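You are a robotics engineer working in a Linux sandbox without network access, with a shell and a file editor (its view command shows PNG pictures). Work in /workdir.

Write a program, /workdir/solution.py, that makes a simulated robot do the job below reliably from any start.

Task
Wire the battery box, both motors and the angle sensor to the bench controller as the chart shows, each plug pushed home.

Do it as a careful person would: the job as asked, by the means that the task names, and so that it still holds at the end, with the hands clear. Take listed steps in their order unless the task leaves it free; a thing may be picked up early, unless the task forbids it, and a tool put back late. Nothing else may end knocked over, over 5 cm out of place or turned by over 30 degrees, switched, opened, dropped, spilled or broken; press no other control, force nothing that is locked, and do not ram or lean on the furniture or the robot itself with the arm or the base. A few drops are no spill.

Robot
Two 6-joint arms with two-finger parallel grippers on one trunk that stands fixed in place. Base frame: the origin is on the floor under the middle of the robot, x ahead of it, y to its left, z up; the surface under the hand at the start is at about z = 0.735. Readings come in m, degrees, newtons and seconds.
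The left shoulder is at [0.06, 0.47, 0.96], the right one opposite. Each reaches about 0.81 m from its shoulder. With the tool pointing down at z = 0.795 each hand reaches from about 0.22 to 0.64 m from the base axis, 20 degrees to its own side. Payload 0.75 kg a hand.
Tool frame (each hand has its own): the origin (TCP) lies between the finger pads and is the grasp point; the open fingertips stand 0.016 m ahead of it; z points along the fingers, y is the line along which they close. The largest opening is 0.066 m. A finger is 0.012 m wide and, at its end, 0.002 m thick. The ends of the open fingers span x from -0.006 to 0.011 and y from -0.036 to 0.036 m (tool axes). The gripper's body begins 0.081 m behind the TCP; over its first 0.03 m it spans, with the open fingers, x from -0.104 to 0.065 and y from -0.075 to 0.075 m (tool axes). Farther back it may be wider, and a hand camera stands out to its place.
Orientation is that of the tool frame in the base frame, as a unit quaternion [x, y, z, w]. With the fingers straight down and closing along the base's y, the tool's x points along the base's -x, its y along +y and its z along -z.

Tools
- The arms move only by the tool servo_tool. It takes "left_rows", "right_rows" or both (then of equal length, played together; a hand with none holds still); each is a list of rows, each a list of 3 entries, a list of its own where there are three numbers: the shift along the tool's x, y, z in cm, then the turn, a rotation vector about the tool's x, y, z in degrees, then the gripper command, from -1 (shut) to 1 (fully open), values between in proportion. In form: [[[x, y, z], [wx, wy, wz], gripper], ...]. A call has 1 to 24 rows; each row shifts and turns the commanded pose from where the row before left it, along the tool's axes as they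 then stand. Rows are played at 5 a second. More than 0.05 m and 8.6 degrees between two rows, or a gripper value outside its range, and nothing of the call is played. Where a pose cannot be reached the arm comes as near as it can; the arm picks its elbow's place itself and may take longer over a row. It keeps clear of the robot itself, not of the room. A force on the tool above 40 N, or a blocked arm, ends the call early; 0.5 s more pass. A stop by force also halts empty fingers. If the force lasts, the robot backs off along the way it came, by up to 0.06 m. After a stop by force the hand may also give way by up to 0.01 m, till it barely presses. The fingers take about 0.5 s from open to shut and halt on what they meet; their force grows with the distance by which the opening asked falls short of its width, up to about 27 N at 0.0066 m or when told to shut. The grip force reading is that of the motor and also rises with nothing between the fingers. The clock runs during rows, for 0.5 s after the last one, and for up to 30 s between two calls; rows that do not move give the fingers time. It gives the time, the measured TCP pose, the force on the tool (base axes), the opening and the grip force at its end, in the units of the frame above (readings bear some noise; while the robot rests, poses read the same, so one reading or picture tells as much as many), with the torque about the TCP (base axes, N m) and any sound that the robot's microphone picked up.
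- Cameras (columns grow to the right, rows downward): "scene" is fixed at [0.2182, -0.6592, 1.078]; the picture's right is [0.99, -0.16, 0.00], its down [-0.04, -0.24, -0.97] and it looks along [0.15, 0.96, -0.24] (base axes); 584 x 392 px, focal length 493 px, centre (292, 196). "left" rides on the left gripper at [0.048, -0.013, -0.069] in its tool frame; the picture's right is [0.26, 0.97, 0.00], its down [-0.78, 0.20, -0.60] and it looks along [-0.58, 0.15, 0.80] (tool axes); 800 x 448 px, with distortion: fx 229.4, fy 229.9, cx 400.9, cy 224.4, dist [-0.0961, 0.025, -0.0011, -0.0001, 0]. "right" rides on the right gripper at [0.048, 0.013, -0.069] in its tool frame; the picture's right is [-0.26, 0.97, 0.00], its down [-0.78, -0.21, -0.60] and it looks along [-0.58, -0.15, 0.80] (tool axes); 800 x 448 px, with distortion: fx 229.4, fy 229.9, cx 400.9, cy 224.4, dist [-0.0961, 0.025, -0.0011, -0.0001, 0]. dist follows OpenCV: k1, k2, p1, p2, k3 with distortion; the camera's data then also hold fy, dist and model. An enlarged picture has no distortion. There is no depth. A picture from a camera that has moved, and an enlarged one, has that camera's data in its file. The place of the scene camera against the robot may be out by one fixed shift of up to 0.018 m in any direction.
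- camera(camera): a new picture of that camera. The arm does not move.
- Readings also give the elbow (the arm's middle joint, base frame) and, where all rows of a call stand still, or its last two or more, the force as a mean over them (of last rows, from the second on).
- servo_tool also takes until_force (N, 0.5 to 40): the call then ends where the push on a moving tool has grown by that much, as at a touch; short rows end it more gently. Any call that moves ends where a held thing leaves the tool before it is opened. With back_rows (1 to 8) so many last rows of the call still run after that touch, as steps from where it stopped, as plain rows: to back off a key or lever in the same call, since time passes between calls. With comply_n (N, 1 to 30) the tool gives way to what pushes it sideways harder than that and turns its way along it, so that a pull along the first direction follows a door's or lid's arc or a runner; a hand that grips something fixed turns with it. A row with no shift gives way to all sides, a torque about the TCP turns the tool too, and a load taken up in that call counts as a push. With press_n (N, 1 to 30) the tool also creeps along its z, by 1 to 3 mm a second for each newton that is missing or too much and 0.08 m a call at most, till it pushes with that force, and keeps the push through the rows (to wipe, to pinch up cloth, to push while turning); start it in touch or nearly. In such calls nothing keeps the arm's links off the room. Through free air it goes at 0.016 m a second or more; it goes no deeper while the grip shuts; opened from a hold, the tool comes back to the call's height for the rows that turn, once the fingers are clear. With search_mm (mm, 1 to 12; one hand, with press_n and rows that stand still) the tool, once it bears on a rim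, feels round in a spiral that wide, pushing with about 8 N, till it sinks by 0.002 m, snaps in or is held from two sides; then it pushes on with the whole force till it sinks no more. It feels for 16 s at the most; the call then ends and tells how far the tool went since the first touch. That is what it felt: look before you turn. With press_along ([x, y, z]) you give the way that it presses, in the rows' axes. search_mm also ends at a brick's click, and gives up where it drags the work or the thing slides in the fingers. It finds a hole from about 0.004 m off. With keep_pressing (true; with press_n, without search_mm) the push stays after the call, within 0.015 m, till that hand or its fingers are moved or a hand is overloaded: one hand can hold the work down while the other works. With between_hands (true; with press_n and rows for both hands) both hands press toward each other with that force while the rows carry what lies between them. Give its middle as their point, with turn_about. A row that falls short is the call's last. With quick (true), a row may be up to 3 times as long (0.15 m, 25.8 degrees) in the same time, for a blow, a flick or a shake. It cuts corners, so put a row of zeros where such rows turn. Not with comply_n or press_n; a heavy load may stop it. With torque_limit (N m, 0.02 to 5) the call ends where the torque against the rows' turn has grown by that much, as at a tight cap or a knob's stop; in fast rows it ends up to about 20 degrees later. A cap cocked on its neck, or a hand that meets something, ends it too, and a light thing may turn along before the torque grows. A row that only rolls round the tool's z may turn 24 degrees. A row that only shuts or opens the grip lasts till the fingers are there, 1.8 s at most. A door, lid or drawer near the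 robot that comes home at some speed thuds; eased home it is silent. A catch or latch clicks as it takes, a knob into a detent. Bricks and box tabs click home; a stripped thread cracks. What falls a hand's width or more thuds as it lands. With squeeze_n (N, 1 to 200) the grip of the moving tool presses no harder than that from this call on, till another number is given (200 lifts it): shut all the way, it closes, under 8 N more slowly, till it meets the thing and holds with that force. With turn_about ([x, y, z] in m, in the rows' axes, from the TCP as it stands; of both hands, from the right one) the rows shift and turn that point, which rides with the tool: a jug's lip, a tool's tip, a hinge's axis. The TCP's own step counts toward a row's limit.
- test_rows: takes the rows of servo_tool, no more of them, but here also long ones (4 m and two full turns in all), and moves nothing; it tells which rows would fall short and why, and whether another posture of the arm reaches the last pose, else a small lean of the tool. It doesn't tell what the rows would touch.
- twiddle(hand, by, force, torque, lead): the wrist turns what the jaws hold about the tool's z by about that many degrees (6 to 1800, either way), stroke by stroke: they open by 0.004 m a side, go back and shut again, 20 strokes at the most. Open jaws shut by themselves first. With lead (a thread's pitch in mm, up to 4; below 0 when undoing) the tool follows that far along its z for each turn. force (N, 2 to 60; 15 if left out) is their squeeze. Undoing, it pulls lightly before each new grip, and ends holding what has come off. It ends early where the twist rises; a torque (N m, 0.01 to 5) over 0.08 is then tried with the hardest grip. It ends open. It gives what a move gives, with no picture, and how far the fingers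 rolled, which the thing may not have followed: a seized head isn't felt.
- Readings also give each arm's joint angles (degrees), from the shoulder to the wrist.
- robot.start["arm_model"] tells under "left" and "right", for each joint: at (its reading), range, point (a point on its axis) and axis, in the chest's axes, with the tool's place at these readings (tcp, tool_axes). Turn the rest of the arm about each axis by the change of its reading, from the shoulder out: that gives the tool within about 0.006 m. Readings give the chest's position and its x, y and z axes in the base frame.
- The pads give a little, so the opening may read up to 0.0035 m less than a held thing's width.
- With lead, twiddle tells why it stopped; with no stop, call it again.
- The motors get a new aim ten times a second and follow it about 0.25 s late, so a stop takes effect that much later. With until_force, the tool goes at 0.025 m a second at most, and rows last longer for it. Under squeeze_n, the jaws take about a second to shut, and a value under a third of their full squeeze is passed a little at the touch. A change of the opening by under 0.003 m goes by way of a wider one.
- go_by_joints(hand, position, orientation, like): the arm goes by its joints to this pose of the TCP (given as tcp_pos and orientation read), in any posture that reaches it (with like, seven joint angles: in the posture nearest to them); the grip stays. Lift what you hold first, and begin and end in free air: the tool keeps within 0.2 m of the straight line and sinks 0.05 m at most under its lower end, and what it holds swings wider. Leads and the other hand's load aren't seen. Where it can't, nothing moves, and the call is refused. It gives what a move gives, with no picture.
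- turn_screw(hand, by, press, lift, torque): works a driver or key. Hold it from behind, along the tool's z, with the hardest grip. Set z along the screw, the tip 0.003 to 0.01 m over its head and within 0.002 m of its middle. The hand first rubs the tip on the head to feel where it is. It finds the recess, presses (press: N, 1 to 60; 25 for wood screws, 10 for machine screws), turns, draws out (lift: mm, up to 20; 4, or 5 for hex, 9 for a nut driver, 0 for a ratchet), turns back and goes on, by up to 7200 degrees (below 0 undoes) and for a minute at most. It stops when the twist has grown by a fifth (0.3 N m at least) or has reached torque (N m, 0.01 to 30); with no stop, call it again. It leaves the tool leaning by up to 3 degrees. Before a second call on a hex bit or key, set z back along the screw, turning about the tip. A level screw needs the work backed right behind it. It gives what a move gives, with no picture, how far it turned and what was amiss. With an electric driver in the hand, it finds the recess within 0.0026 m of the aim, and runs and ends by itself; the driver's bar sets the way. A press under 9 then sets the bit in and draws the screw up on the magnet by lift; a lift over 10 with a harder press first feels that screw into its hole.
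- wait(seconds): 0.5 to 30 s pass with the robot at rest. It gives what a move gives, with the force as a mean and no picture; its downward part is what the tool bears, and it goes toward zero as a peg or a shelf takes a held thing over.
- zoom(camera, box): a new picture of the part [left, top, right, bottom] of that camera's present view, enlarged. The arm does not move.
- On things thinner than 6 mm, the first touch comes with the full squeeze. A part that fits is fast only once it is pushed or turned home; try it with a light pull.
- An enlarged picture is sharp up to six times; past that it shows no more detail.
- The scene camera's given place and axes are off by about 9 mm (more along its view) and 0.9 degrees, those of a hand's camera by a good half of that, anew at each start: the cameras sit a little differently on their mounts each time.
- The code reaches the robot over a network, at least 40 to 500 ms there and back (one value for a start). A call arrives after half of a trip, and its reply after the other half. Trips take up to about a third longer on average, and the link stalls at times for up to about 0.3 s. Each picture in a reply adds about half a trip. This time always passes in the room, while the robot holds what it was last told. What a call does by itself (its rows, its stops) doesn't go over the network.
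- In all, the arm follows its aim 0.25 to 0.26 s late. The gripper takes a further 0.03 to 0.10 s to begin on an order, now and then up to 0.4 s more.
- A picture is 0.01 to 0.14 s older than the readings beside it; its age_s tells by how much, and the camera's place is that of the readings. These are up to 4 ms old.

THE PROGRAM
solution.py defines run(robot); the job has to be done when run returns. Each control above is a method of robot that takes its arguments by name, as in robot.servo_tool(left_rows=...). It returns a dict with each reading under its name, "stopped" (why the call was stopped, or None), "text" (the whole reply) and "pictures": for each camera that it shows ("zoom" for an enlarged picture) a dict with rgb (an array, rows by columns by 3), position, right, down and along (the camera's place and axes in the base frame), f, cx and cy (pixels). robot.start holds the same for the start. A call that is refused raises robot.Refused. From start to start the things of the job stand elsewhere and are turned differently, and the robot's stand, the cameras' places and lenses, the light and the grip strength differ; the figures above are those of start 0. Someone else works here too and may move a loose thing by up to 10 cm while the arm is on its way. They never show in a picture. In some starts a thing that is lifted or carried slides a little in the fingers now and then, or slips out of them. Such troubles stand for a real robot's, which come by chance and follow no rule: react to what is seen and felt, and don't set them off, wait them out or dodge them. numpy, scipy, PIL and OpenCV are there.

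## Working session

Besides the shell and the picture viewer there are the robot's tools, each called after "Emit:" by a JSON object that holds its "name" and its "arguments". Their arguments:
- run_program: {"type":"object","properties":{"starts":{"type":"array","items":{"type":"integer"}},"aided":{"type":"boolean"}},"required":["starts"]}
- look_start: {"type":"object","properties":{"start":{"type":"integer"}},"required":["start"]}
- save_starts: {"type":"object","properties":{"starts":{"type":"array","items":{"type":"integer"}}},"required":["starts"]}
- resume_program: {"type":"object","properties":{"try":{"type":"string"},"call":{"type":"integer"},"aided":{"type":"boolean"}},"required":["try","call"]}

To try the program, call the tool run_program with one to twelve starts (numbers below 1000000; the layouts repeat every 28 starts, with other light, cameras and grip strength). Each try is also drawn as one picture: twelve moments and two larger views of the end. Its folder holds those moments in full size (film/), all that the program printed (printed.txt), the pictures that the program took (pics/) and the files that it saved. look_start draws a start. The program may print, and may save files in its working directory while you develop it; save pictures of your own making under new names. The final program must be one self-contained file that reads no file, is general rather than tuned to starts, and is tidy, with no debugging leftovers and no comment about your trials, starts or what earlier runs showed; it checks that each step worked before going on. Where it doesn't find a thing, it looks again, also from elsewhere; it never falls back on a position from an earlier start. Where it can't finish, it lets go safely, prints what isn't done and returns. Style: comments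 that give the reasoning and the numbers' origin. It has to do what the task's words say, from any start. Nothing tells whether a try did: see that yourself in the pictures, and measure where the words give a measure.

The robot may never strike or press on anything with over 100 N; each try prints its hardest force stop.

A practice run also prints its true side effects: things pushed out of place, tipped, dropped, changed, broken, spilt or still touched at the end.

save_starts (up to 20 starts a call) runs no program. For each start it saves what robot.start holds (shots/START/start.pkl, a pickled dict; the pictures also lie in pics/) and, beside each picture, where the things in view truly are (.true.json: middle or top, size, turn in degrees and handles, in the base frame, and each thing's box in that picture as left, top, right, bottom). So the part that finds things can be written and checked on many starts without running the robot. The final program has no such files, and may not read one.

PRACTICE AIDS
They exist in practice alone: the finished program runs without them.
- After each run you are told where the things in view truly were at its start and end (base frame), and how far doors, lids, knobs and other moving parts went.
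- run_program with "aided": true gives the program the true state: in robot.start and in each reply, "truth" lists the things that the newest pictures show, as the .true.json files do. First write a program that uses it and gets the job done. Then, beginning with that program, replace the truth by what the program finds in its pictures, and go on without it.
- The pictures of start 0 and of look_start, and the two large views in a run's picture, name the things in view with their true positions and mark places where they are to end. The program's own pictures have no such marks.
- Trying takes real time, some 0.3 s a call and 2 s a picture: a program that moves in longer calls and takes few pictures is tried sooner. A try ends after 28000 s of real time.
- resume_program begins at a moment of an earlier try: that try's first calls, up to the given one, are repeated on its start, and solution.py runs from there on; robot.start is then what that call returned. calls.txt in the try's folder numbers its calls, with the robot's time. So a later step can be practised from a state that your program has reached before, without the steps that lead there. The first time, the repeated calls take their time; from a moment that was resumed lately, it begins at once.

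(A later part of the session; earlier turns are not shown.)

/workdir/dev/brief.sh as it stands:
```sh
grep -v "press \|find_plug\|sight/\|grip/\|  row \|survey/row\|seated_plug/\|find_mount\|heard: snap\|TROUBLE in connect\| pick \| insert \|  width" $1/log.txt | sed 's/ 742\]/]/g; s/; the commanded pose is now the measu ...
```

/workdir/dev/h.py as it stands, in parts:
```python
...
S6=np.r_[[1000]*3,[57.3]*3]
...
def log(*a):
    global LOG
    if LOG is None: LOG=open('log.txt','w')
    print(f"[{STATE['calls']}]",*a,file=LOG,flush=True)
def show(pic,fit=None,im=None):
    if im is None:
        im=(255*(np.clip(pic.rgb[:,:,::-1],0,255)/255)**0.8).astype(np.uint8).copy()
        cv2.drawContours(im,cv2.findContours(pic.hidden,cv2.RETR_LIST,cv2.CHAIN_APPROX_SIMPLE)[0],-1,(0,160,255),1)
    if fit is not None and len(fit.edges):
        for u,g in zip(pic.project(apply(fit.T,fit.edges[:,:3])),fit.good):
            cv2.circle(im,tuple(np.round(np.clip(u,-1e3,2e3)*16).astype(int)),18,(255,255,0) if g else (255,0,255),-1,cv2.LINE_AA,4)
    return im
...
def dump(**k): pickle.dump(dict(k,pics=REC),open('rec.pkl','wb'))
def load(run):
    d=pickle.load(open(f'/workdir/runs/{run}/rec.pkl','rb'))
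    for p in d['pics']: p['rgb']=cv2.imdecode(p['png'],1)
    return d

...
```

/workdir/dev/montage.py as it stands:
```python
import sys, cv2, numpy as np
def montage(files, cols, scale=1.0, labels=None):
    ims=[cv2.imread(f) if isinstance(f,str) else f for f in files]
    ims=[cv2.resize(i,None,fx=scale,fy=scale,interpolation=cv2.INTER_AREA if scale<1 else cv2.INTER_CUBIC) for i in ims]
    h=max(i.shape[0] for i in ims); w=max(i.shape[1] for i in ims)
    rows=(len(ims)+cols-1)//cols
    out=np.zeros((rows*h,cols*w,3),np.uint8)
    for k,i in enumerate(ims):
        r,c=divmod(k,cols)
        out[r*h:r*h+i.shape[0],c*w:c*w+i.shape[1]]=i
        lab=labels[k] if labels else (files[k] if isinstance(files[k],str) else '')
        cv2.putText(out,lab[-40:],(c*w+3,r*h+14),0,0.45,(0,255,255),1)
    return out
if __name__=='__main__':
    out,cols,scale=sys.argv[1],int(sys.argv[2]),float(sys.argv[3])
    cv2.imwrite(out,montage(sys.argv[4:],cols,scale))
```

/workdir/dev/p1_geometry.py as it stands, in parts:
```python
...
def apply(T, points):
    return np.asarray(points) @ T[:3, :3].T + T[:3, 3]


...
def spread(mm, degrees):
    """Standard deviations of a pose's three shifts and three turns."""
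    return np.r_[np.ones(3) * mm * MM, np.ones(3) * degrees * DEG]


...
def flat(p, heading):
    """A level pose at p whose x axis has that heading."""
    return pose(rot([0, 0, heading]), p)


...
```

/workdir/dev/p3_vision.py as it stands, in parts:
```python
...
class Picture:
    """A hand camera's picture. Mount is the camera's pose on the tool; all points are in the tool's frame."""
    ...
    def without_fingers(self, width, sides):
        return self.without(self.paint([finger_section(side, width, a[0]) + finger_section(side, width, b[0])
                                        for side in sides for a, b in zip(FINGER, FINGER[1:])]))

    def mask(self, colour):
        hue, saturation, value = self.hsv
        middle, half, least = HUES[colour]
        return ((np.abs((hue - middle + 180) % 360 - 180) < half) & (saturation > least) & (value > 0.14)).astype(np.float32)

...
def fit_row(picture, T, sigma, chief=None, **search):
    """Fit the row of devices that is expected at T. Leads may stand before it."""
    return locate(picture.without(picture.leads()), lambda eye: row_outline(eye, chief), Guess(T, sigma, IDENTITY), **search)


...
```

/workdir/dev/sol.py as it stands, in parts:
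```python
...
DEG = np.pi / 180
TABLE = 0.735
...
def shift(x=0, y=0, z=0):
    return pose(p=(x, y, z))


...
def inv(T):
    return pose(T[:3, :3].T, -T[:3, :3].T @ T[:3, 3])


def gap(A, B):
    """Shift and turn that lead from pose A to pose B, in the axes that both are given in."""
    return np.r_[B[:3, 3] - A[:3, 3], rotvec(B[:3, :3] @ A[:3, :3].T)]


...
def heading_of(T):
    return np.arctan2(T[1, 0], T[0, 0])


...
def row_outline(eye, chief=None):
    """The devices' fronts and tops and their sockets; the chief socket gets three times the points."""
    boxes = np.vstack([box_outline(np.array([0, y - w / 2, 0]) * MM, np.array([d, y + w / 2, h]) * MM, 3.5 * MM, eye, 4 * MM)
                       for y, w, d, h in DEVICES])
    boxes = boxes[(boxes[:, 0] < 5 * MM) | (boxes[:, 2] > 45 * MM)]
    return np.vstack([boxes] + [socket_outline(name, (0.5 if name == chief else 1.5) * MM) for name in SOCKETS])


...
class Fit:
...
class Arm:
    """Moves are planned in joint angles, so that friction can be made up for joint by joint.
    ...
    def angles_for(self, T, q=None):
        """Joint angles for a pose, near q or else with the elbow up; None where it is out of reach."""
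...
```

```bash
cd /workdir/runs; python3 ../dev/montage.py ../view/m.jpg 2 1 015_start1/v129.jpg 015_start1/v130.jpg 015_start1/v089.jpg 015_start1/v090.jpg; sed -n '/^\[124\]/,/^\[175\]/p' 015_start1/log.txt | grep -v "press " | cut -c1-150 | head -50
```

```text
[124]   pushed True [ 1.1 -0.7 -0.7 -0.1 -0.  -0.2] q [26.5 36.8 92.3 -6.2 37.8 36. ]
[129]   survey/row: 354/364 change [ 2.1 -1.6  0.2 -0.  -0.3  0.1]
[130]   survey/row: 283/419 change [ 2.2 13.6 -0.9  1.8  0.3 -2.5]
[131]   find_plug/plug: 128/148 change [-0.3  0.5  1.   1.2 -1.4 -0.3]
[132]   find_plug/plug: 129/148 change [ 1.7  0.1 -1.7  1.4  2.9 -5.4]
[133]   find_plug/plug: 130/148 change [ 3.1  1.4 -0.5 -0.5  3.3  9.1]
[134]   find_plug/plug: 117/148 change [ 1.8  0.1 -2.9 -1.8  4.1  2. ]
[135]   find_plug/plug: 125/148 change [ 1.7  0.4 -3.8  3.7  5.3  3.3]
[136]   find_plug/plug: 131/148 change [ 2.7 -0.5 -3.6 -2.   4.8  5.2]
[137]   find_plug/plug: 136/148 change [1.1 0.3 0.3 2.  1.4 0.7]
[137] survey -> red[[531 101 742]@-0] yellow[[ 461 -112  742]@24, [419 -16 742]@25] blue[[410  55 742]@-28, [459 145 742]@-27] green[[ 525 -259  742]@
[137] connect [531 101 742]@-0 PWR
[137] pick left red [531 101 742]@-0 0.349
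[139]   find_plug/plug: 119/148 change [ -0.7   2.8  21.5   0.4   2.  -15.2]
[139] TROUBLE in pick the red plug does not lie where it was seen
[139] TROUBLE in pick the red plug does not lie where it was seen
[139] TROUBLE in connect the red plug does not lie where it was seen
[143]   survey/row: 203/208 change [-0.6 -0.1  0.2  0.1 -0.   0.1]
[145]   survey/row: 271/286 change [ 0.9  0.9  0.5  0.1  0.3 -0.1]
[146]   find_plug/plug: 50/68 change [ 5.  -3.8  2.4 -0.7  0.4 -0.1]
[147]   find_plug/plug: 130/148 change [ 3.9  0.5 -1.8  1.   1.6 -5.3]
[148]   find_plug/plug: 131/148 change [ 0.5  0.1 -1.2  0.5  2.2 -5.5]
[149]   find_plug/plug: 115/148 change [ 3.   0.6 -2.1 -3.2  3.2  1.3]
[150]   find_plug/plug: 130/148 change [ 0.9 -0.3 -2.5  1.4  3.   2.7]
[151]   find_plug/plug: 132/148 change [-0.7 -0.2 -2.3  0.3  2.6  5.7]
[154] survey -> yellow[[ 461 -111  742]@25, [418 -15 742]@25] blue[[418  42 742]@-29, [467 135 742]@-27] green[[391 -79 742]@51] cpu 79
[154] connect [391 -79 742]@51 angle sensor
[154] pick right green [391 -79 742]@51 0.209
[156]   find_plug/plug: 132/148 change [-2.3 -0.   0.   1.8  1.6  6. ]
[159]   grip/plug: 131/148 change [ 0.7  0.4  0.2 -0.5  0.9 -0. ]
[162]   width 0.0152 held off [-0.5  0.  -0.5  0.   0.1  0. ] F [-3.5 -4.7  1. ]
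[164] insert right angle sensor
[167]   sight/plug: 82/111 change [ 0.6 -0.2  0.2 -0.1 -2.6 -0.1]
[167]   sight/row: 48/59 change [-3.7  6.5  5.4  0.9 -1.1  0.4]
[169]   sight/plug: 91/110 change [ 0.4 -0.2 -0.5 -0.2 -1.2 -0.4]
[169]   sight/row: 19/19 change [-1.6  0.5  0.8 -0.1  0.4 -0.3]
[171]   sight/plug: 88/111 change [-0.   0.1 -0.  -0.  -0.   0.1]
[171]   sight/row: 42/43 change [-1.3  1.   1.   0.9  0.4 -0.3]
[171] TROUBLE in insert socket angle sensor is not seen
[171] TROUBLE in connect socket angle sensor is not seen
[172] lay_down right [ 437 -256  742]@-1
[181]   survey/row: 126/132 change [ 0.4 -0.5 -2.1  0.1  0.2  0.2]
[183]   survey/row: 169/169 change [ 0.6  1.1  1.5  0.3  0.1 -0.2]
[186]   find_plug/plug: 129/148 change [ 3.3  0.9 -1.   0.7  1.4 -5.1]
[188]   find_plug/plug: 133/148 change [-2.7 -4.1 -2.5  5.9 -1.3 -4.8]
[189]   find_plug/plug: 99/148 change [ 2.3  1.3 -2.2 -1.4  2.5  1.9]
[190]   find_plug/plug: 117/141 change [-1.1  0.1 -0.9  1.3  2.3  2.3]
[191]   find_plug/plug: 128/148 change [ 1.3  0.6 -1.7  0.3  2.7 -5. ]
[193]   find_plug/plug: 38/53 change [ 9.1  7.6  1.8 -1.   1.7  9.9]
[195] survey -> yellow[[ 464 -111  742]@25, [422 -12 742]@25] blue[[420  41 742]@-28, [468 134 742]@-28] green[[ 451 -241  742]@-5] cpu 95
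```

View /workdir/view/m.jpg

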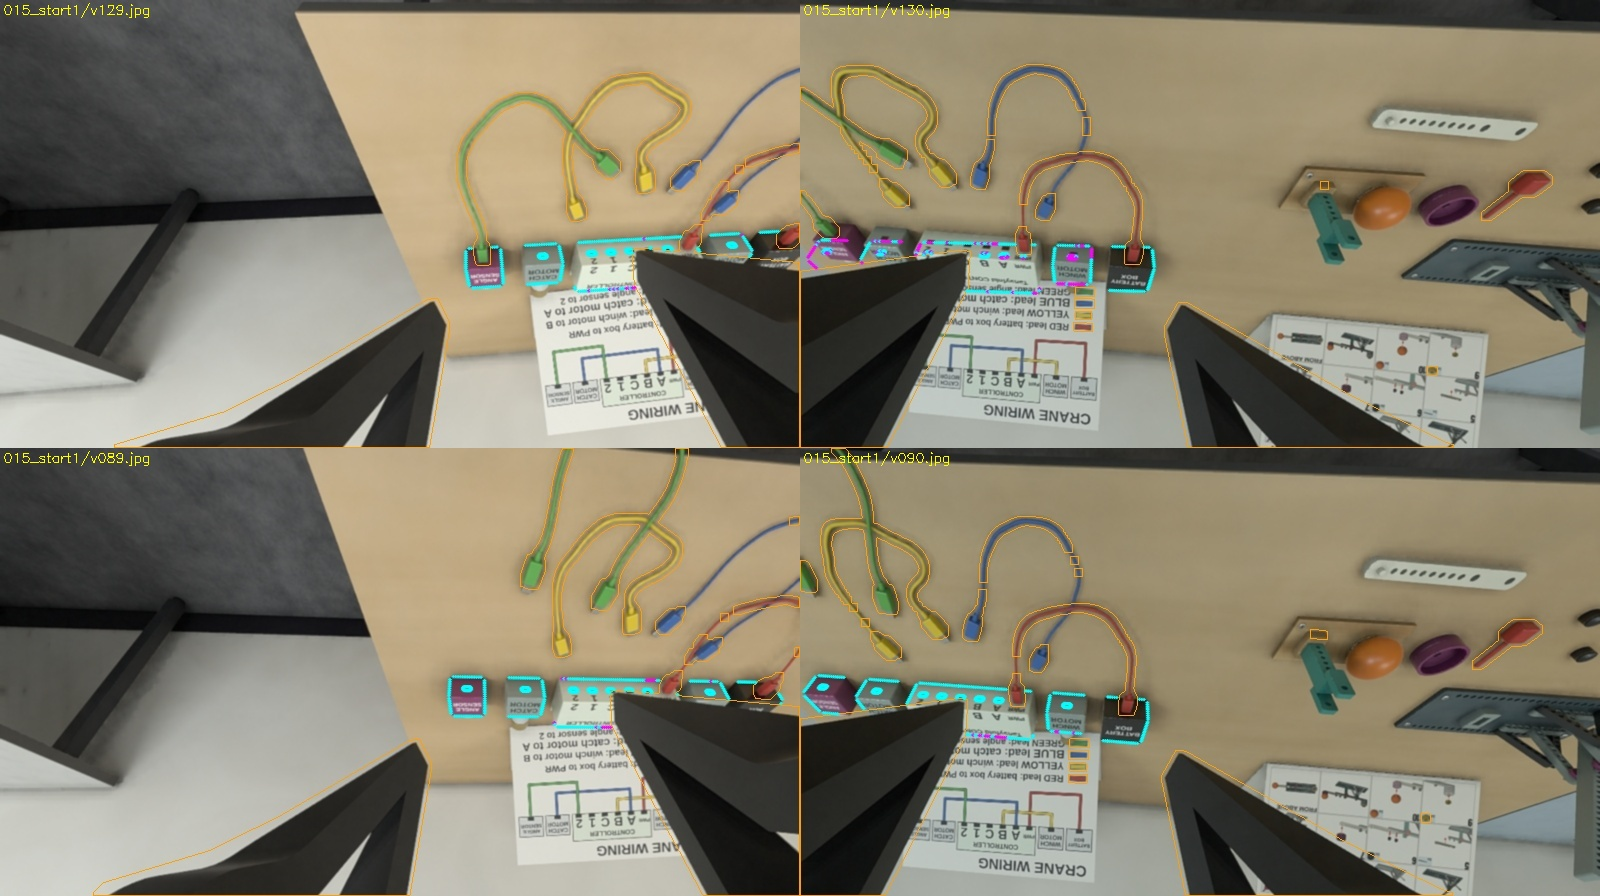

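```bash
cd /workdir/runs; grep "  row " 015_start1/log.txt | head -8; cd ../dev; cat > t11.py <<'E'
import pickle,sys,numpy as np,glob
from sol import *
np.set_printoptions(precision=1, suppress=True, linewidth=200)
class R: pass
ROW={0:(.483,.115),1:(.533,.015),2:(.483,.015),3:(.483,.065),4:(.533,.015),5:(.483,.015),6:(.533,.015),7:(.483,.015),8:(.533,.015),9:(.483,.015),10:(.533,.065),11:(.483,.065),12:(.533,.065)}
data={}
for s in range(13):
    run=f'/workdir/runs/015_start{s}' if s else '/workdir/runs/014_start0'
    d=pickle.load(open(run+'/rec.pkl','rb'))
    r=R(); r.start=pickle.load(open(f'/workdir/shots/{s}/start.pkl','rb'))
    arms={side:Arm(r,side) for side in ('left','right')}
    row=shift(*ROW[s],TABLE)
    print('start',s,'row est',d['row'][:2,3]*1000,round(heading_of(d['row'])/DEG,1),'shoulder',arms['left'].model_points[1]*1000)
    for side in arms:
        rows=[]
        for sd,q,T in d['first']:
            if sd==side:
                true=arms[side].angles_for(row@inv(T),q)
                if true is not None: rows.append(np.r_[q/DEG,(true-q)/DEG])
        data[s,side]=np.array(rows)
        if s in (1,4): 
            print(side); print(np.array(rows)[:8])
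pickle.dump(data,open('joint_err.pkl','wb'))
E
python3 t11.py
```

```text
[6]   row [543 -11 735]@-3 [-0.  -0.2 -0.7 -2.7  3.  -0.9]
[8]   row [530  13 735]@0 [ 3.9  0.2 -0.8 -2.5 -0.4 -2.1]
[31]   row [535   8 735]@-1 [ 2.   0.5 -1.1 -1.9 -1.  -4.8]
[70]   row [535   8 735]@-1 [ 1.9  0.3 -0.7 -2.  -1.4 -5. ]
[109]   row [538  10 735]@-1 [ 0.3  0.7 -1.  -2.9  1.9 -2.1]
[262]   row [538   9 735]@-1 [ 1.8  0.5 -0.8 -2.2 -1.6 -4.8]
[300]   row [538   9 735]@-1 [ 0.4  0.7 -1.1 -3.   2.1 -1.9]
[370]   row [539   9 735]@-1 [ 1.7  0.5 -0.8 -2.1 -1.6 -5. ]
start 0 row est [478.2 116.9] 0.2 shoulder [ 60.  470.  959.9]
start 1 row est [538.5   9.7] -0.6 shoulder [ 59.5 469.8 960.1]
left
[[ 70.  -21.3 108.2 -18.5  81.   55.7   3.2   0.   -0.6  -2.5  -0.6  -3. ]
 [ 41.1  49.9  65.5  -3.9  60.   50.3   1.7  -0.6   1.1  -1.9  -1.6  -4.2]
 [ 26.9  29.5 106.5 -12.   32.1  43.7   1.6  -1.1   2.2  -2.3  -3.   -4. ]
 [ 48.6  50.6  65.7 -17.   53.7  65.1   2.6  -1.3   4.5  -6.8  -5.9   0. ]
 [ 36.1  39.9  84.   -4.3  51.3  45.3   1.6  -1.1   2.1  -1.7  -2.8  -5.3]
 [ 54.4  53.4  63.6 -32.5  50.8  80.2   2.   -0.5   1.3  -2.9  -2.1  -3.3]]
right
[[ 69.5 -21.6 108.3 -18.2  80.7  55.1   0.4   1.3  -2.1  -2.4   2.3  -3.2]
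 [ 31.6  29.5 106.6 -13.4  30.2  47.5   1.3   0.5  -0.8  -4.    2.3  -0.6]
 [ 41.8  38.2  88.4 -12.9  40.8  55.4   1.2   0.8  -1.3  -3.4   2.6  -1.2]
 [ 46.8  51.2  62.2  -7.2  57.2  54.4   1.    0.6  -0.6  -3.1   1.3  -2.3]]
start 2 row est [486.7   5.3] -0.6 shoulder [ 59.9 470.  960. ]
start 3 row est [497.5  65.9] 0.1 shoulder [ 59.9 470.  959.9]
start 4 row est [532.9  18.7] 0.5 shoulder [ 60.  470.  960.1]
left
[[ 69.4 -21.5 107.9 -18.   81.   55.    1.    1.5  -1.8  -3.1   1.8   1.1]
 [ 44.5  33.7 100.  -35.6  30.8  74.6   2.2   1.1  -0.1  -8.1   0.8   6.6]
 [ 53.1  55.5  55.8 -19.6  55.5  63.7   0.4   1.5  -3.5  -0.2   3.4  -2.3]
 [ 50.2  49.8  65.6 -16.8  52.1  60.8   0.5   1.6  -3.5  -0.5   3.7  -1.9]
 [ 47.7  49.1  69.8 -13.7  49.9  56.8   0.1   1.3  -3.2   0.9   3.7  -3.8]]
right
[[ 68.9 -21.9 108.5 -18.   80.2  55.2   0.4   1.3  -2.7  -0.8   1.7   0. ]
 [ 48.3  52.6  60.3  -9.5  59.8  52.9   0.8   0.7  -1.5  -0.7   1.8   0.7]
 [ 32.2  30.1 105.3 -14.6  31.8  44.3   1.2  -0.1   0.2  -2.3   0.6   2.1]
 [ 42.   39.7  86.  -13.6  43.1  51.8   1.1   0.4  -1.3  -0.8   2.4   1.4]]
start 5 row est [483.2   9.6] -0.6 shoulder [ 59.9 469.9 959.8]
start 6 row est [529.9  18. ] 0.3 shoulder [ 60.  470.1 960.1]
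start 7 row est [485.9  20.4] 0.6 shoulder [ 59.9 470.  960.2]
start 8 row est [538.2  16.1] 0.3 shoulder [ 60.1 470.  960. ]
start 9 row est [477.6  19.1] -0.1 shoulder [ 60.1 470.  959.9]
start 10 row est [536.3  65.9] 0.4 shoulder [ 59.9 470.  960.1]
start 11 row est [485.1  68.3] 0.0 shoulder [ 59.9 469.9 960. ]
start 12 row est [530.8  69.3] 0.5 shoulder [ 60.  470.  960.2]
```

```bash
cd /workdir/dev; cat > t12.py <<'E'
import h,sys
from h import *
from montage import montage
d=load('015_start1')
P={p['call']:p for p in d['pics']}
ims=[]
for c in (90,130):
    p=P[c]; pic=Picture(p,p['mount']).without_fingers(p['width'],(-1,1))
    print(c,p['reading']/DEG,p['T'][:3,3]*1000,p['f'],p['cx'],p['cy'],p.get('age_s'))
    g=inv(p['T'])@flat((0.538,0.010,TABLE),-0.7*DEG)
    f=fit_row(pic,g,spread(6,1.5)); print(f.count,len(f.good),gap(g,f.T)*S6)
    e=row_outline(apply(inv(g),pic.mount[:3,3]))
    ims.append(show(pic,Fit(g,e,np.ones(len(e),bool))))
    f=fit_row(pic,g,spread(12,3.5),tries=72); print(f.count,len(f.good),gap(g,f.T)*S6)
    ims.append(show(pic,f))
cv2.imwrite('/workdir/view/m.jpg',montage(ims,2,1))
E
python3 t12.py
```

```text
90 [ 67.6 -22.2 109.1 -16.6  81.9  61. ] [ 218.5  222.7 1094.6] 306.8 268.1 328.2 0.017
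439 455 [ 5.9 -0.3  1.7 -0.1  0.3  0.2]
440 455 [ 5.8 -0.2  1.9 -0.1  0.   0.2]
130 [ 67.6 -22.2 109.1 -16.6  81.9  61. ] [ 219.7  222.9 1094.8] 306.6 270.5 328.1 0.044
421 439 [10.3  8.3  9.3 -0.7  0.9 -0. ]
290 422 [-1.6  7.2 -4.1  2.3  1.  -2.4]
```

View /workdir/view/m.jpg

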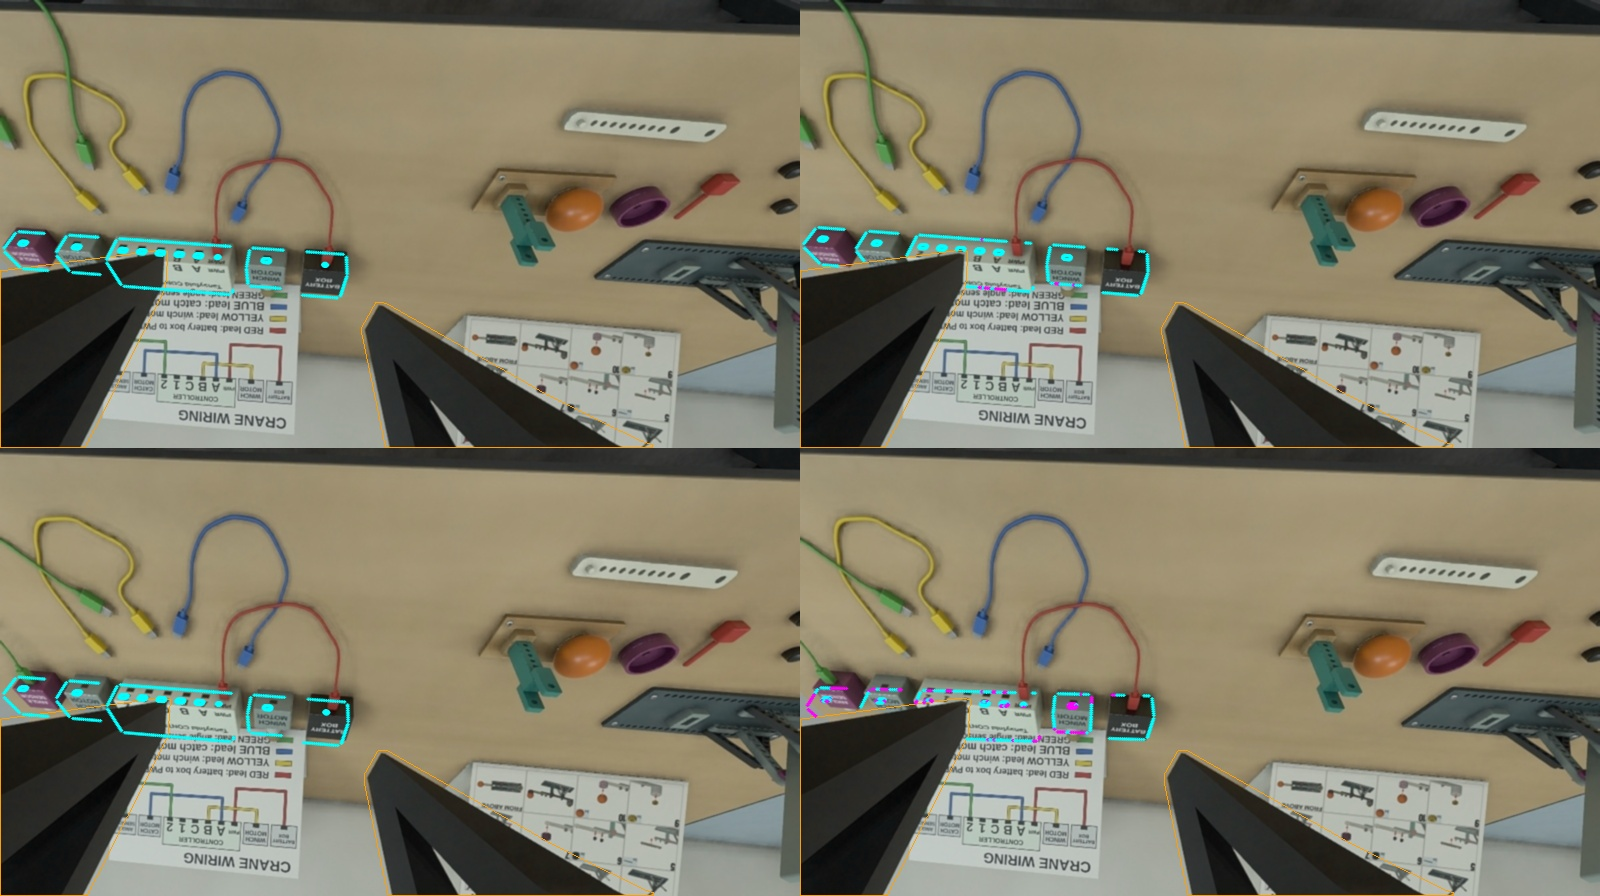

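```bash
cd /workdir/runs; sh ../dev/brief.sh 015_start2 140 | grep -v "survey ->" | sed -n '3,50p'
```

```text
[18] connect [ 350 -285 ]@-34 angle sensor
[44]   pushed True [ 0.7 -0.4 -0.3 -0.1 -0.2 -0.1] q [ 30.5  30.2 107.1 -16.1  28.4  50.2]
[57] connect [364 201]@20 PWR
[82]   pushed True [ 1.8  0.3 -1.1 -0.4 -0.1  0.1] q [ 47.5  45.6  76.6 -21.5  47.8  60. ]
[94] connect [329 285]@62 battery box
[120]   pushed True [-0.3  0.5 -1.   0.1 -0.1 -0.3] q [ 27.4  31.7 102.6 -11.8  38.6  32.2]
[131] connect [ 419 -198 ]@-20 2
[180]   pushed True [ 1.2 -0.4 -0.4  0.   0.2 -0.1] q [ 48.1  46.7  73.9 -15.4  46.1  64.4]
[190] connect [412  39]@-8 catch motor
[200] lay_down left [336 -41]@-30
[213] connect [426 140]@1 A
[246]   pushed True [ 1.3  0.5 -0.5 -0.1  0.1  0.1] q [ 49.9  50.5  66.5 -20.5  53.5  59.4]
[255] connect [394 -13]@-11 winch motor
[280]   pushed True [-0.2 -0.4  0.1  0.3 -0.1 -0.2] q [ 40.6  36.5  94.9 -24.4  37.5  56.6]
[288] connect [ 378 -111 ]@-55 B
[299]   CAGED
[299] lay_down left [386 -11]@-30
[310] connect [390 -10]@-29 B
[337]   pushed True [-0.1 -0.3 -0.  -0.4  0.3  0.3] q [ 51.9  56.9  53.1 -17.7  61.6  58.6]
[344] connect [429 -22]@-52 catch motor
[353] lay_down left [387 -22]@-30
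[363] connect [398 -23]@-57 catch motor
[391]   pushed True [ 0.7 -0.3 -0.2  0.2  0.2 -0.3] q [38.  40.4 85.4 -2.7 44.6 45.9]
[398]   seated battery box [-1.1  0.1 -0.   0.1  1.1  0.1]
[399]   seated PWR [-0.4 -0.1 -0.1 -0.4  1.1  0.1]
[400]   seated winch motor [-0.7 -0.4  0.   0.3  1.8  1.9]
[401]   seated B [ 0.1 -0.3  0.1  0.1  2.7  0.5]
[402]   seated catch motor [-0.   0.6 -0.   0.7  2.4 -1.5]
[403]   seated A [ 0.   0.1 -0.1  0.1  1.7 -0.4]
[404]   seated angle sensor [-1.1  1.7 -0.1  0.1 -0.4 -5.7]
[405]   seated 2 [-1.3  1.3  0.3  0.4  4.3 -2.7]
[405] push_again 2
[407]   seated 2 [-0.5  1.6 -0.8  0.3  2.9 -4.5]
[420]    ! stopped in row 3 (right hand): the arm was blocked 
[420] TROUBLE in push_home the right arm was stopped: stopped in row 3 (right hand): the arm was blocked
[420] TROUBLE in push_again the right arm was stopped: stopped in row 3 (right hand): the arm was blocked
[421]    ! None ['heard: pop']
[421] lay_down right [388 -85]@0
[435]   seated battery box [-1.   0.1 -0.1  0.1  1.6  0.4]
[436]   seated PWR [-0.6 -0.7  0.2 -0.4  1.4  2. ]
[437]   seated winch motor [-0.6 -0.4  0.   0.4  1.8  2. ]
[438]   seated B [ 0.  -0.5  0.2  0.1  2.6  1. ]
[439]   seated catch motor [-0.1  0.7 -0.   0.7  2.6 -1.7]
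[440]   seated A [-0.2  0.  -0.   0.2  1.5 -0. ]
[441]   seated angle sensor [-0.9  1.5 -0.1  0.7 -0.6 -5.1]
[442]   seated 2 None
[443]   seated 2 None
[443] push_again 2
```

```bash
cd /workdir/runs; for s in 4 6 8 10 11; do echo == $s; grep -B3 "TROUBLE in grip\|TROUBLE in insert" 015_start$s/log.txt | grep -v "^--\|press" | cut -c1-130 | head -12; done
```

```text
== 4
[139] pick left yellow [ 428 -108  742]@-59 0.628
[142]   find_plug/plug: 122/134 change [ 6.6  0.1 -2.8  0.1  0.6  0.7]
[145]   grip/plug: 29/105 change [-2.3  3.1 -1.2  0.5  1.5 -2. ]
[145] TROUBLE in grip the yellow plug is not seen between the fingers
[202]   sight/row: 32/41 change [ 2.5 -1.9  1.4  0.5  1.  -0.6]
[204]   sight/plug: 76/99 change [-0.   0.   0.  -0.1 -0.1  0. ]
[204]   sight/row: 78/79 change [ 2.5 -1.9  4.1 -0.2 -0.8 -0.5]
[204] TROUBLE in insert socket A is not seen
[241]   sight/row: 52/62 change [ 4.6 -0.7  4.   0.  -1.5 -0.7]
[243]   sight/plug: 79/94 change [-0.   0.  -0.  -0.2 -0.3 -0. ]
[243]   sight/row: 90/90 change [ 1.1 -0.7  4.3  0.4 -0.3  0.1]
[243] TROUBLE in insert socket PWR is not seen
== 6
[227]   sight/plug: 85/116 change [ -1.2   0.   -2.1   1.4 -19.7   0.2]
[227]   sight/row: 81/81 change [ 0.1 -1.1  0.  -0.1  0.2 -0.1]
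[227] TROUBLE in insert a move of the left arm was refused: row 1 steps farther than a row can; nothing moved
[244] pick right blue [422  -8 742]@-31 0.349
[246]   find_plug/plug: 131/148 change [-2.4  0.5 -1.4 -3.3 -0.7 -1.6]
[250]   grip/plug: 68/148 change [ 1.4 -0.7 -0.3 -3.6 -1.  -1.8]
[250] TROUBLE in grip the blue plug is not seen between the fingers
[264] pick right green [366  40 742]@97 0.349
[266]   find_plug/plug: 113/132 change [ 0.2  0.8 -0.7  1.9  4.7  4.3]
[272]   grip/plug: 62/129 change [ 0.3 -1.9 -0.  -0.2  1.3  0.6]
[272] TROUBLE in grip the green plug is not seen between the fingers
[285] pick left yellow [432   8 742]@-12 0.559
== 8
[137] pick left blue [433 120 742]@4 0.349
[139]   find_plug/plug: 133/148 change [ 0.1 -0.3 -1.7  0.9 -0.6 -9.5]
[144]   grip/plug: 69/148 change [ 1.9  1.2 -0.2  2.9 -1.4  2.7]
[144] TROUBLE in grip the blue plug is not seen between the fingers
[416] pick left blue [432  89 742]@64 0.349
[418]   find_plug/plug: 89/148 change [ 1.8 -0.7 -0.8 10.6 -1.  -9. ]
[421]   grip/plug: 59/148 change [-0.4 -0.4  2.3 -2.2  0.4 -1.5]
[421] TROUBLE in grip the blue plug is not seen between the fingers
== 10
[240] pick right blue [454 100 742]@34 0.698
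[243]   find_plug/plug: 95/148 change [ 3.5  0.7 -1.  -2.6 -1.3  1.3]
[246]   grip/plug: 34/148 change [ 2.4 -2.8  0.5 -1.  -0.2 -4. ]
[246] TROUBLE in grip the blue plug is not seen between the fingers
[296] pick right blue [455  99 742]@34 0.698
[299]   find_plug/plug: 85/107 change [-0.4  0.4  0.8  0.4  0.9  3.5]
[304]   grip/plug: 55/125 change [ 2.1 -1.6 -0.6 -1.1 -0.1 -4.3]
[304] TROUBLE in grip the blue plug is not seen between the fingers
[332] pick left blue [458 113 742]@31 0.349
[334]   find_plug/plug: 81/83 change [-0.7  0.   0.2  0.1  1.2 -0.4]
[338]   grip/plug: 0/114 change [ 0. -0.  0.  0.  0. -0.]
[338] TROUBLE in grip the blue plug is not seen between the fingers
== 11
[147] pick right blue [348 -17 742]@-50 0.279
[149]   find_plug/plug: 124/148 change [ 1.8  1.9  1.1 -4.9 -1.6  9.7]
[152]   grip/plug: 68/148 change [ 1.  -0.2 -0.2 -2.5 -0.3 -0.8]
[152] TROUBLE in grip the blue plug is not seen between the fingers
[416]   find_plug/plug: 115/131 change [ 3.2  0.4  0.1  1.8  1.6 -0.1]
[420]   grip/plug: 93/124 change [ 1.5 -3.7 -0.5 -4.  -0.9 -1.8]
[423]    ! stopped in row 1 (right hand): the force on the tool passed its limit at 40 N (the readings are from after the stop); t
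[423] TROUBLE in grip the right arm was stopped: stopped in row 1 (right hand): the force on the tool passed its limit at 40 N (th
```

```bash
cd /workdir/runs; python3 ../dev/montage.py ../view/m.jpg 3 0.75 015_start4/v145.jpg 015_start4/v204.jpg 015_start4/v243.jpg 015_start6/v227.jpg 015_start6/v250.jpg 015_start6/v272.jpg 015_start8/v144.jpg 015_start8/v421.jpg 015_start10/v246.jpg 015_start10/v338.jpg 015_start11/v152.jpg 015_start11/v420.jpg; sed -n '/^\[407\]/,/^\[421\]/p' 015_start2/log.txt | cut -c1-140
```

```text
[407]   seated_plug/row: 123/124 change [-0.7 -0.2 -1.7 -0.1  0.4  0.3]
[407]   seated_plug/plug: 132/148 change [-0.5  1.6 -0.8  0.3  2.9 -4.5]
[407]   seated 2 [-0.5  1.6 -0.8  0.3  2.9 -4.5]
[410]   grip/plug: 113/148 change [ 1.   0.2  0.1 -0.3 -0.1 -0.2]
[414]   width 0.0148 held off [-0.8  0.   0.7  0.   0.1  0. ] F [ 6.2  5.9 -0.4]
[415]      press 5.0 [ 0.8 -1.  -2.4 -0.4 -0.4  0.4] F [ 1.9  9.2 -2.5]
[416]      press 8.0 [ 0.8 -1.1 -1.5 -0.8 -0.4  0.8] F [-9.5  1.5 -4.1]
[417]      press 11.0 [ 2.5 -1.4 -1.  -0.7 -0.8  0.6] F [-12.6   4.8  -2.9]
[418]      press 14.0 [ 2.7 -1.5 -1.  -0.9 -1.   0.8] F [-16.5   4.2  -2.5]
[419]      press 17.0 [ 3.1 -1.4 -0.4 -1.2 -1.4  1.3] F [-21.7   5.9  -3.6]
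[420]    ! stopped in row 3 (right hand): the arm was blocked; the commanded pose is now the measured one ['stopped in row 3 (right hand): t
[420] TROUBLE in press the right arm was stopped: stopped in row 3 (right hand): the arm was blocked; the commanded pose is now the measured
[420] TROUBLE in push_home the right arm was stopped: stopped in row 3 (right hand): the arm was blocked; the commanded pose is now the meas
[420] TROUBLE in push_again the right arm was stopped: stopped in row 3 (right hand): the arm was blocked; the commanded pose is now the mea
[421]    ! None ['heard: pop']
```

View /workdir/view/m.jpg

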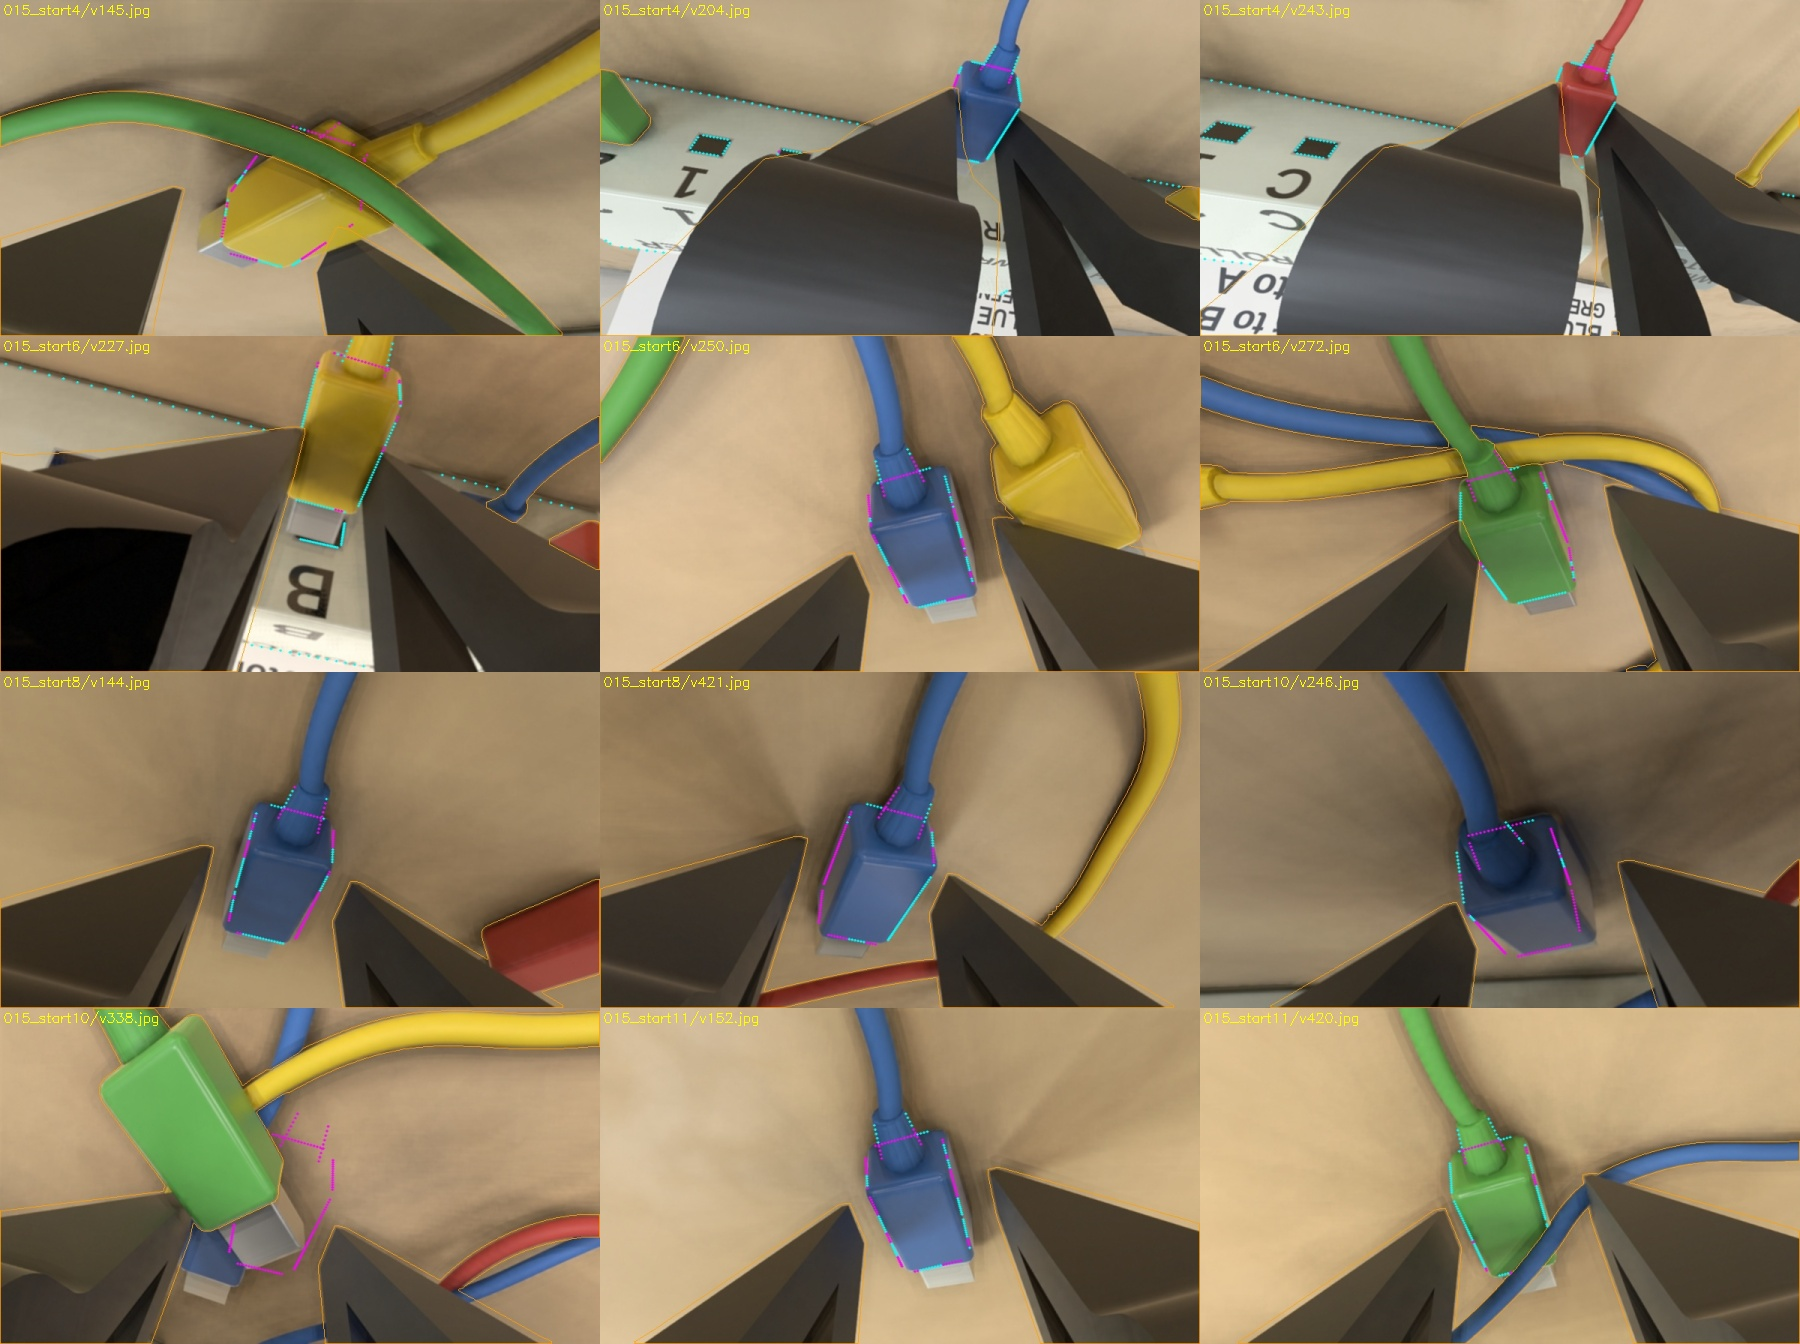

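```bash
cd /workdir/dev; cat > t13.py <<'E'
import h,sys
from h import *
from montage import montage
ims=[]
for run,c in (('015_start6',250),('015_start8',421),('015_start10',246),('015_start11',152),('015_start6',272),('015_start4',145)):
    d=load(run); p={p['call']:p for p in d['pics']}[c]
    pic=Picture(p,p['mount']); rgb=pic.rgb[:,200:600]+4
    col='green' if c==272 else 'yellow' if c==145 else 'blue'
    L=np.log(rgb)
    a=(L[...,2]-L[...,0]) if col=='blue' else (L[...,1]-L[...,0]) if col=='green' else (L[...,1]-L[...,2])
    w=np.median(a); print(run,c,'wood',np.median(rgb.reshape(-1,3),0),round(w,2),np.percentile(a,[5,25,75,85,95,99]).round(2)*100)
    im=show(pic)[:,200:600].copy()
    cv2.drawContours(im,cv2.findContours(pic.mask(col)[:,200:600].astype(np.uint8),cv2.RETR_LIST,cv2.CHAIN_APPROX_SIMPLE)[0],-1,(0,0,255),1)
    ims+= [im,cv2.applyColorMap(np.clip((a-w)*200+40,0,255).astype(np.uint8),cv2.COLORMAP_TURBO)]
cv2.imwrite('/workdir/view/m.jpg',montage(ims,6,0.75))
E
python3 t13.py; cd ../runs; for s in 3 6; do grep -B5 "passed its limit" 015_start$s/log.txt | head -6 | cut -c1-130; done; grep -B6 "out of reach" 015_start9/log.txt | head -9 | cut -c1-250; grep -h find_mount 015_start*/log.txt | cut -c19-70 | tr '\n' ' ' | sed 's/change//g'
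```

```text
015_start6 250 wood [151.4 121.  101.6] -0.49 [-168.  -57.  -36.   -7.   86.  101.]
015_start8 421 wood [116.4  92.9  79.7] -0.5 [-66. -56. -31.  16.  94. 104.]
015_start10 246 wood [73.4 66.7 58.5] -0.44 [-56. -48. -23.  45. 106. 114.]
015_start11 152 wood [154.4 127.3  99.3] -0.48 [-60. -54. -32.   5.  84. 101.]
015_start6 272 wood [116.8 109.9  64.2] -0.18 [-24. -21.  -7.  44.  57.  61.]
015_start4 145 wood [114.9  98.7  64.1] 0.3 [ 11.  25.  73.  95. 152. 188.]
[957]   find_plug/plug: 128/148 change [-2.9 -5.8  7.6 -0.7 -2.1 -1. ]
[960] survey -> yellow[[492  79 742]@2, [492 240 742]@0] blue[[489 126 742]@-1] cpu 1232
[960] connect [489 126 742]@-1 A
[960] pick left blue [489 126 742]@-1 0.349
[962]   find_plug/plug: 131/148 change [-13.3  -0.5  20.2   0.1  -0.1  -0.5]
[965]    ! stopped in row 3 (left hand): the force on the tool passed its limit at 47 N (the readings are from after the stop); th
[304] survey -> yellow[[423  -1 742]@-21] blue[[408 -17 742]@-40] green[[368  36 742]@93] cpu 123
[304] connect [408 -17 742]@-40 catch motor
[304] pick right blue [408 -17 742]@-40 0.140
[306]   find_plug/plug: 123/148 change [ 0.7  0.7 -0.6 -3.6 -0.4  4.7]
[310]   grip/plug: 115/148 change [ 0.9 -0.2 -0.3  0.9 -1.3 -0.6]
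[313]    ! stopped in row 2 (right hand): the force on the tool passed its limit at 45 N (the readings are from after the stop); t
[98]   find_plug/plug: 105/128 change [-5.3 -1.4  4.5 -1.4 -2.2  3.2]
[101]   grip/plug: 82/133 change [ 2.1 -0.2  0.6  0.7  1.   0.4]
[103]   width 0.0151 held off [0.8 0.  0.4 0.  0.2 0. ] F [-1.1  3.8  2.2]
[105]   CAGED
[105] lay_down left [ 277 -102  742]@-30
[106]    ! None ['heard: pop']
[107]    ! None ["left hand out of reach, approached as far as the arm can: row 1 (row 1: the arm would meet the robot's body; short by 0.006 m and 0.0 degrees)"]
[107] TROUBLE in lay_down the left arm was stopped: out of reach
[107] TROUBLE in connect the left arm was stopped: out of reach
59/66  [ 0.9  1.  -5.4  0.1  0.1 -0.2] 55/66  [-1.6  1.9  5.8  0.2  0.2 -0.2] 64/66  [ 4.6  0.3  2.  -0.2  0.2  0.2] 59/66  [ 2.  -4.5 -1.9  0.   0.1  0.1] 62/66  [-0.6  0.2  0.8 -0.   0.1 -0.1] 66/66  [-4.9 -1.8  2.8  0.   0.1 -0. ] 61/66  [-2.7 -1.4 -2.9 -0.3  0.1  0.4] 59/66  [ 7.  -4.1  2.2  0.2  0.2 -0.1] 62/66  [ 5.9 -2.8 -2.3 -0.   0.1 -0.1] 57/66  [ 4.1 -5.6  2.1  0.   0.2 -0.1] 54/65  [ 3.8  2.3 -7.6 -0.2  0.2  0.3] 56/66  [ 2.6  3.4 -2.2  0.2  0.2 -0.2] 60/66  [ 2.7 -6.4 -3.4 -0.1  0.1  0.2] 61/65  [ 2.9 10.8 -4.  -0.1  0.1  0. ] 58/66  [ 1.9  2.2 -1.5  0.1  0.1 -0.3] 63/66  [ 1.  -2.  -0.6 -0.   0.1 -0.1] 65/66  [ 3.3 -1.8 -5.  -0.1  0.1  0. ] 59/66  [10.9 -0.  -5.5 -0.1  0.2 -0.1] 62/66  [ 1.7  4.6 -1.1 -0.3  0.2  0.2] 59/66  [ 6.1  2.9 -2.3  0.1  0.1 -0.2] 65/66  [ 1.7  4.6 -3.9 -0.1  0.1  0.1] 60/66  [ 8.1  3.4 -6.4  0.   0.2 -0.1] 62/66  [10.6  0.5 -3.4 -0.1  0.2  0.2] 57/66  [ 3.7 -3.8 -3.3 -0.1  0.1  0.2] 
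```

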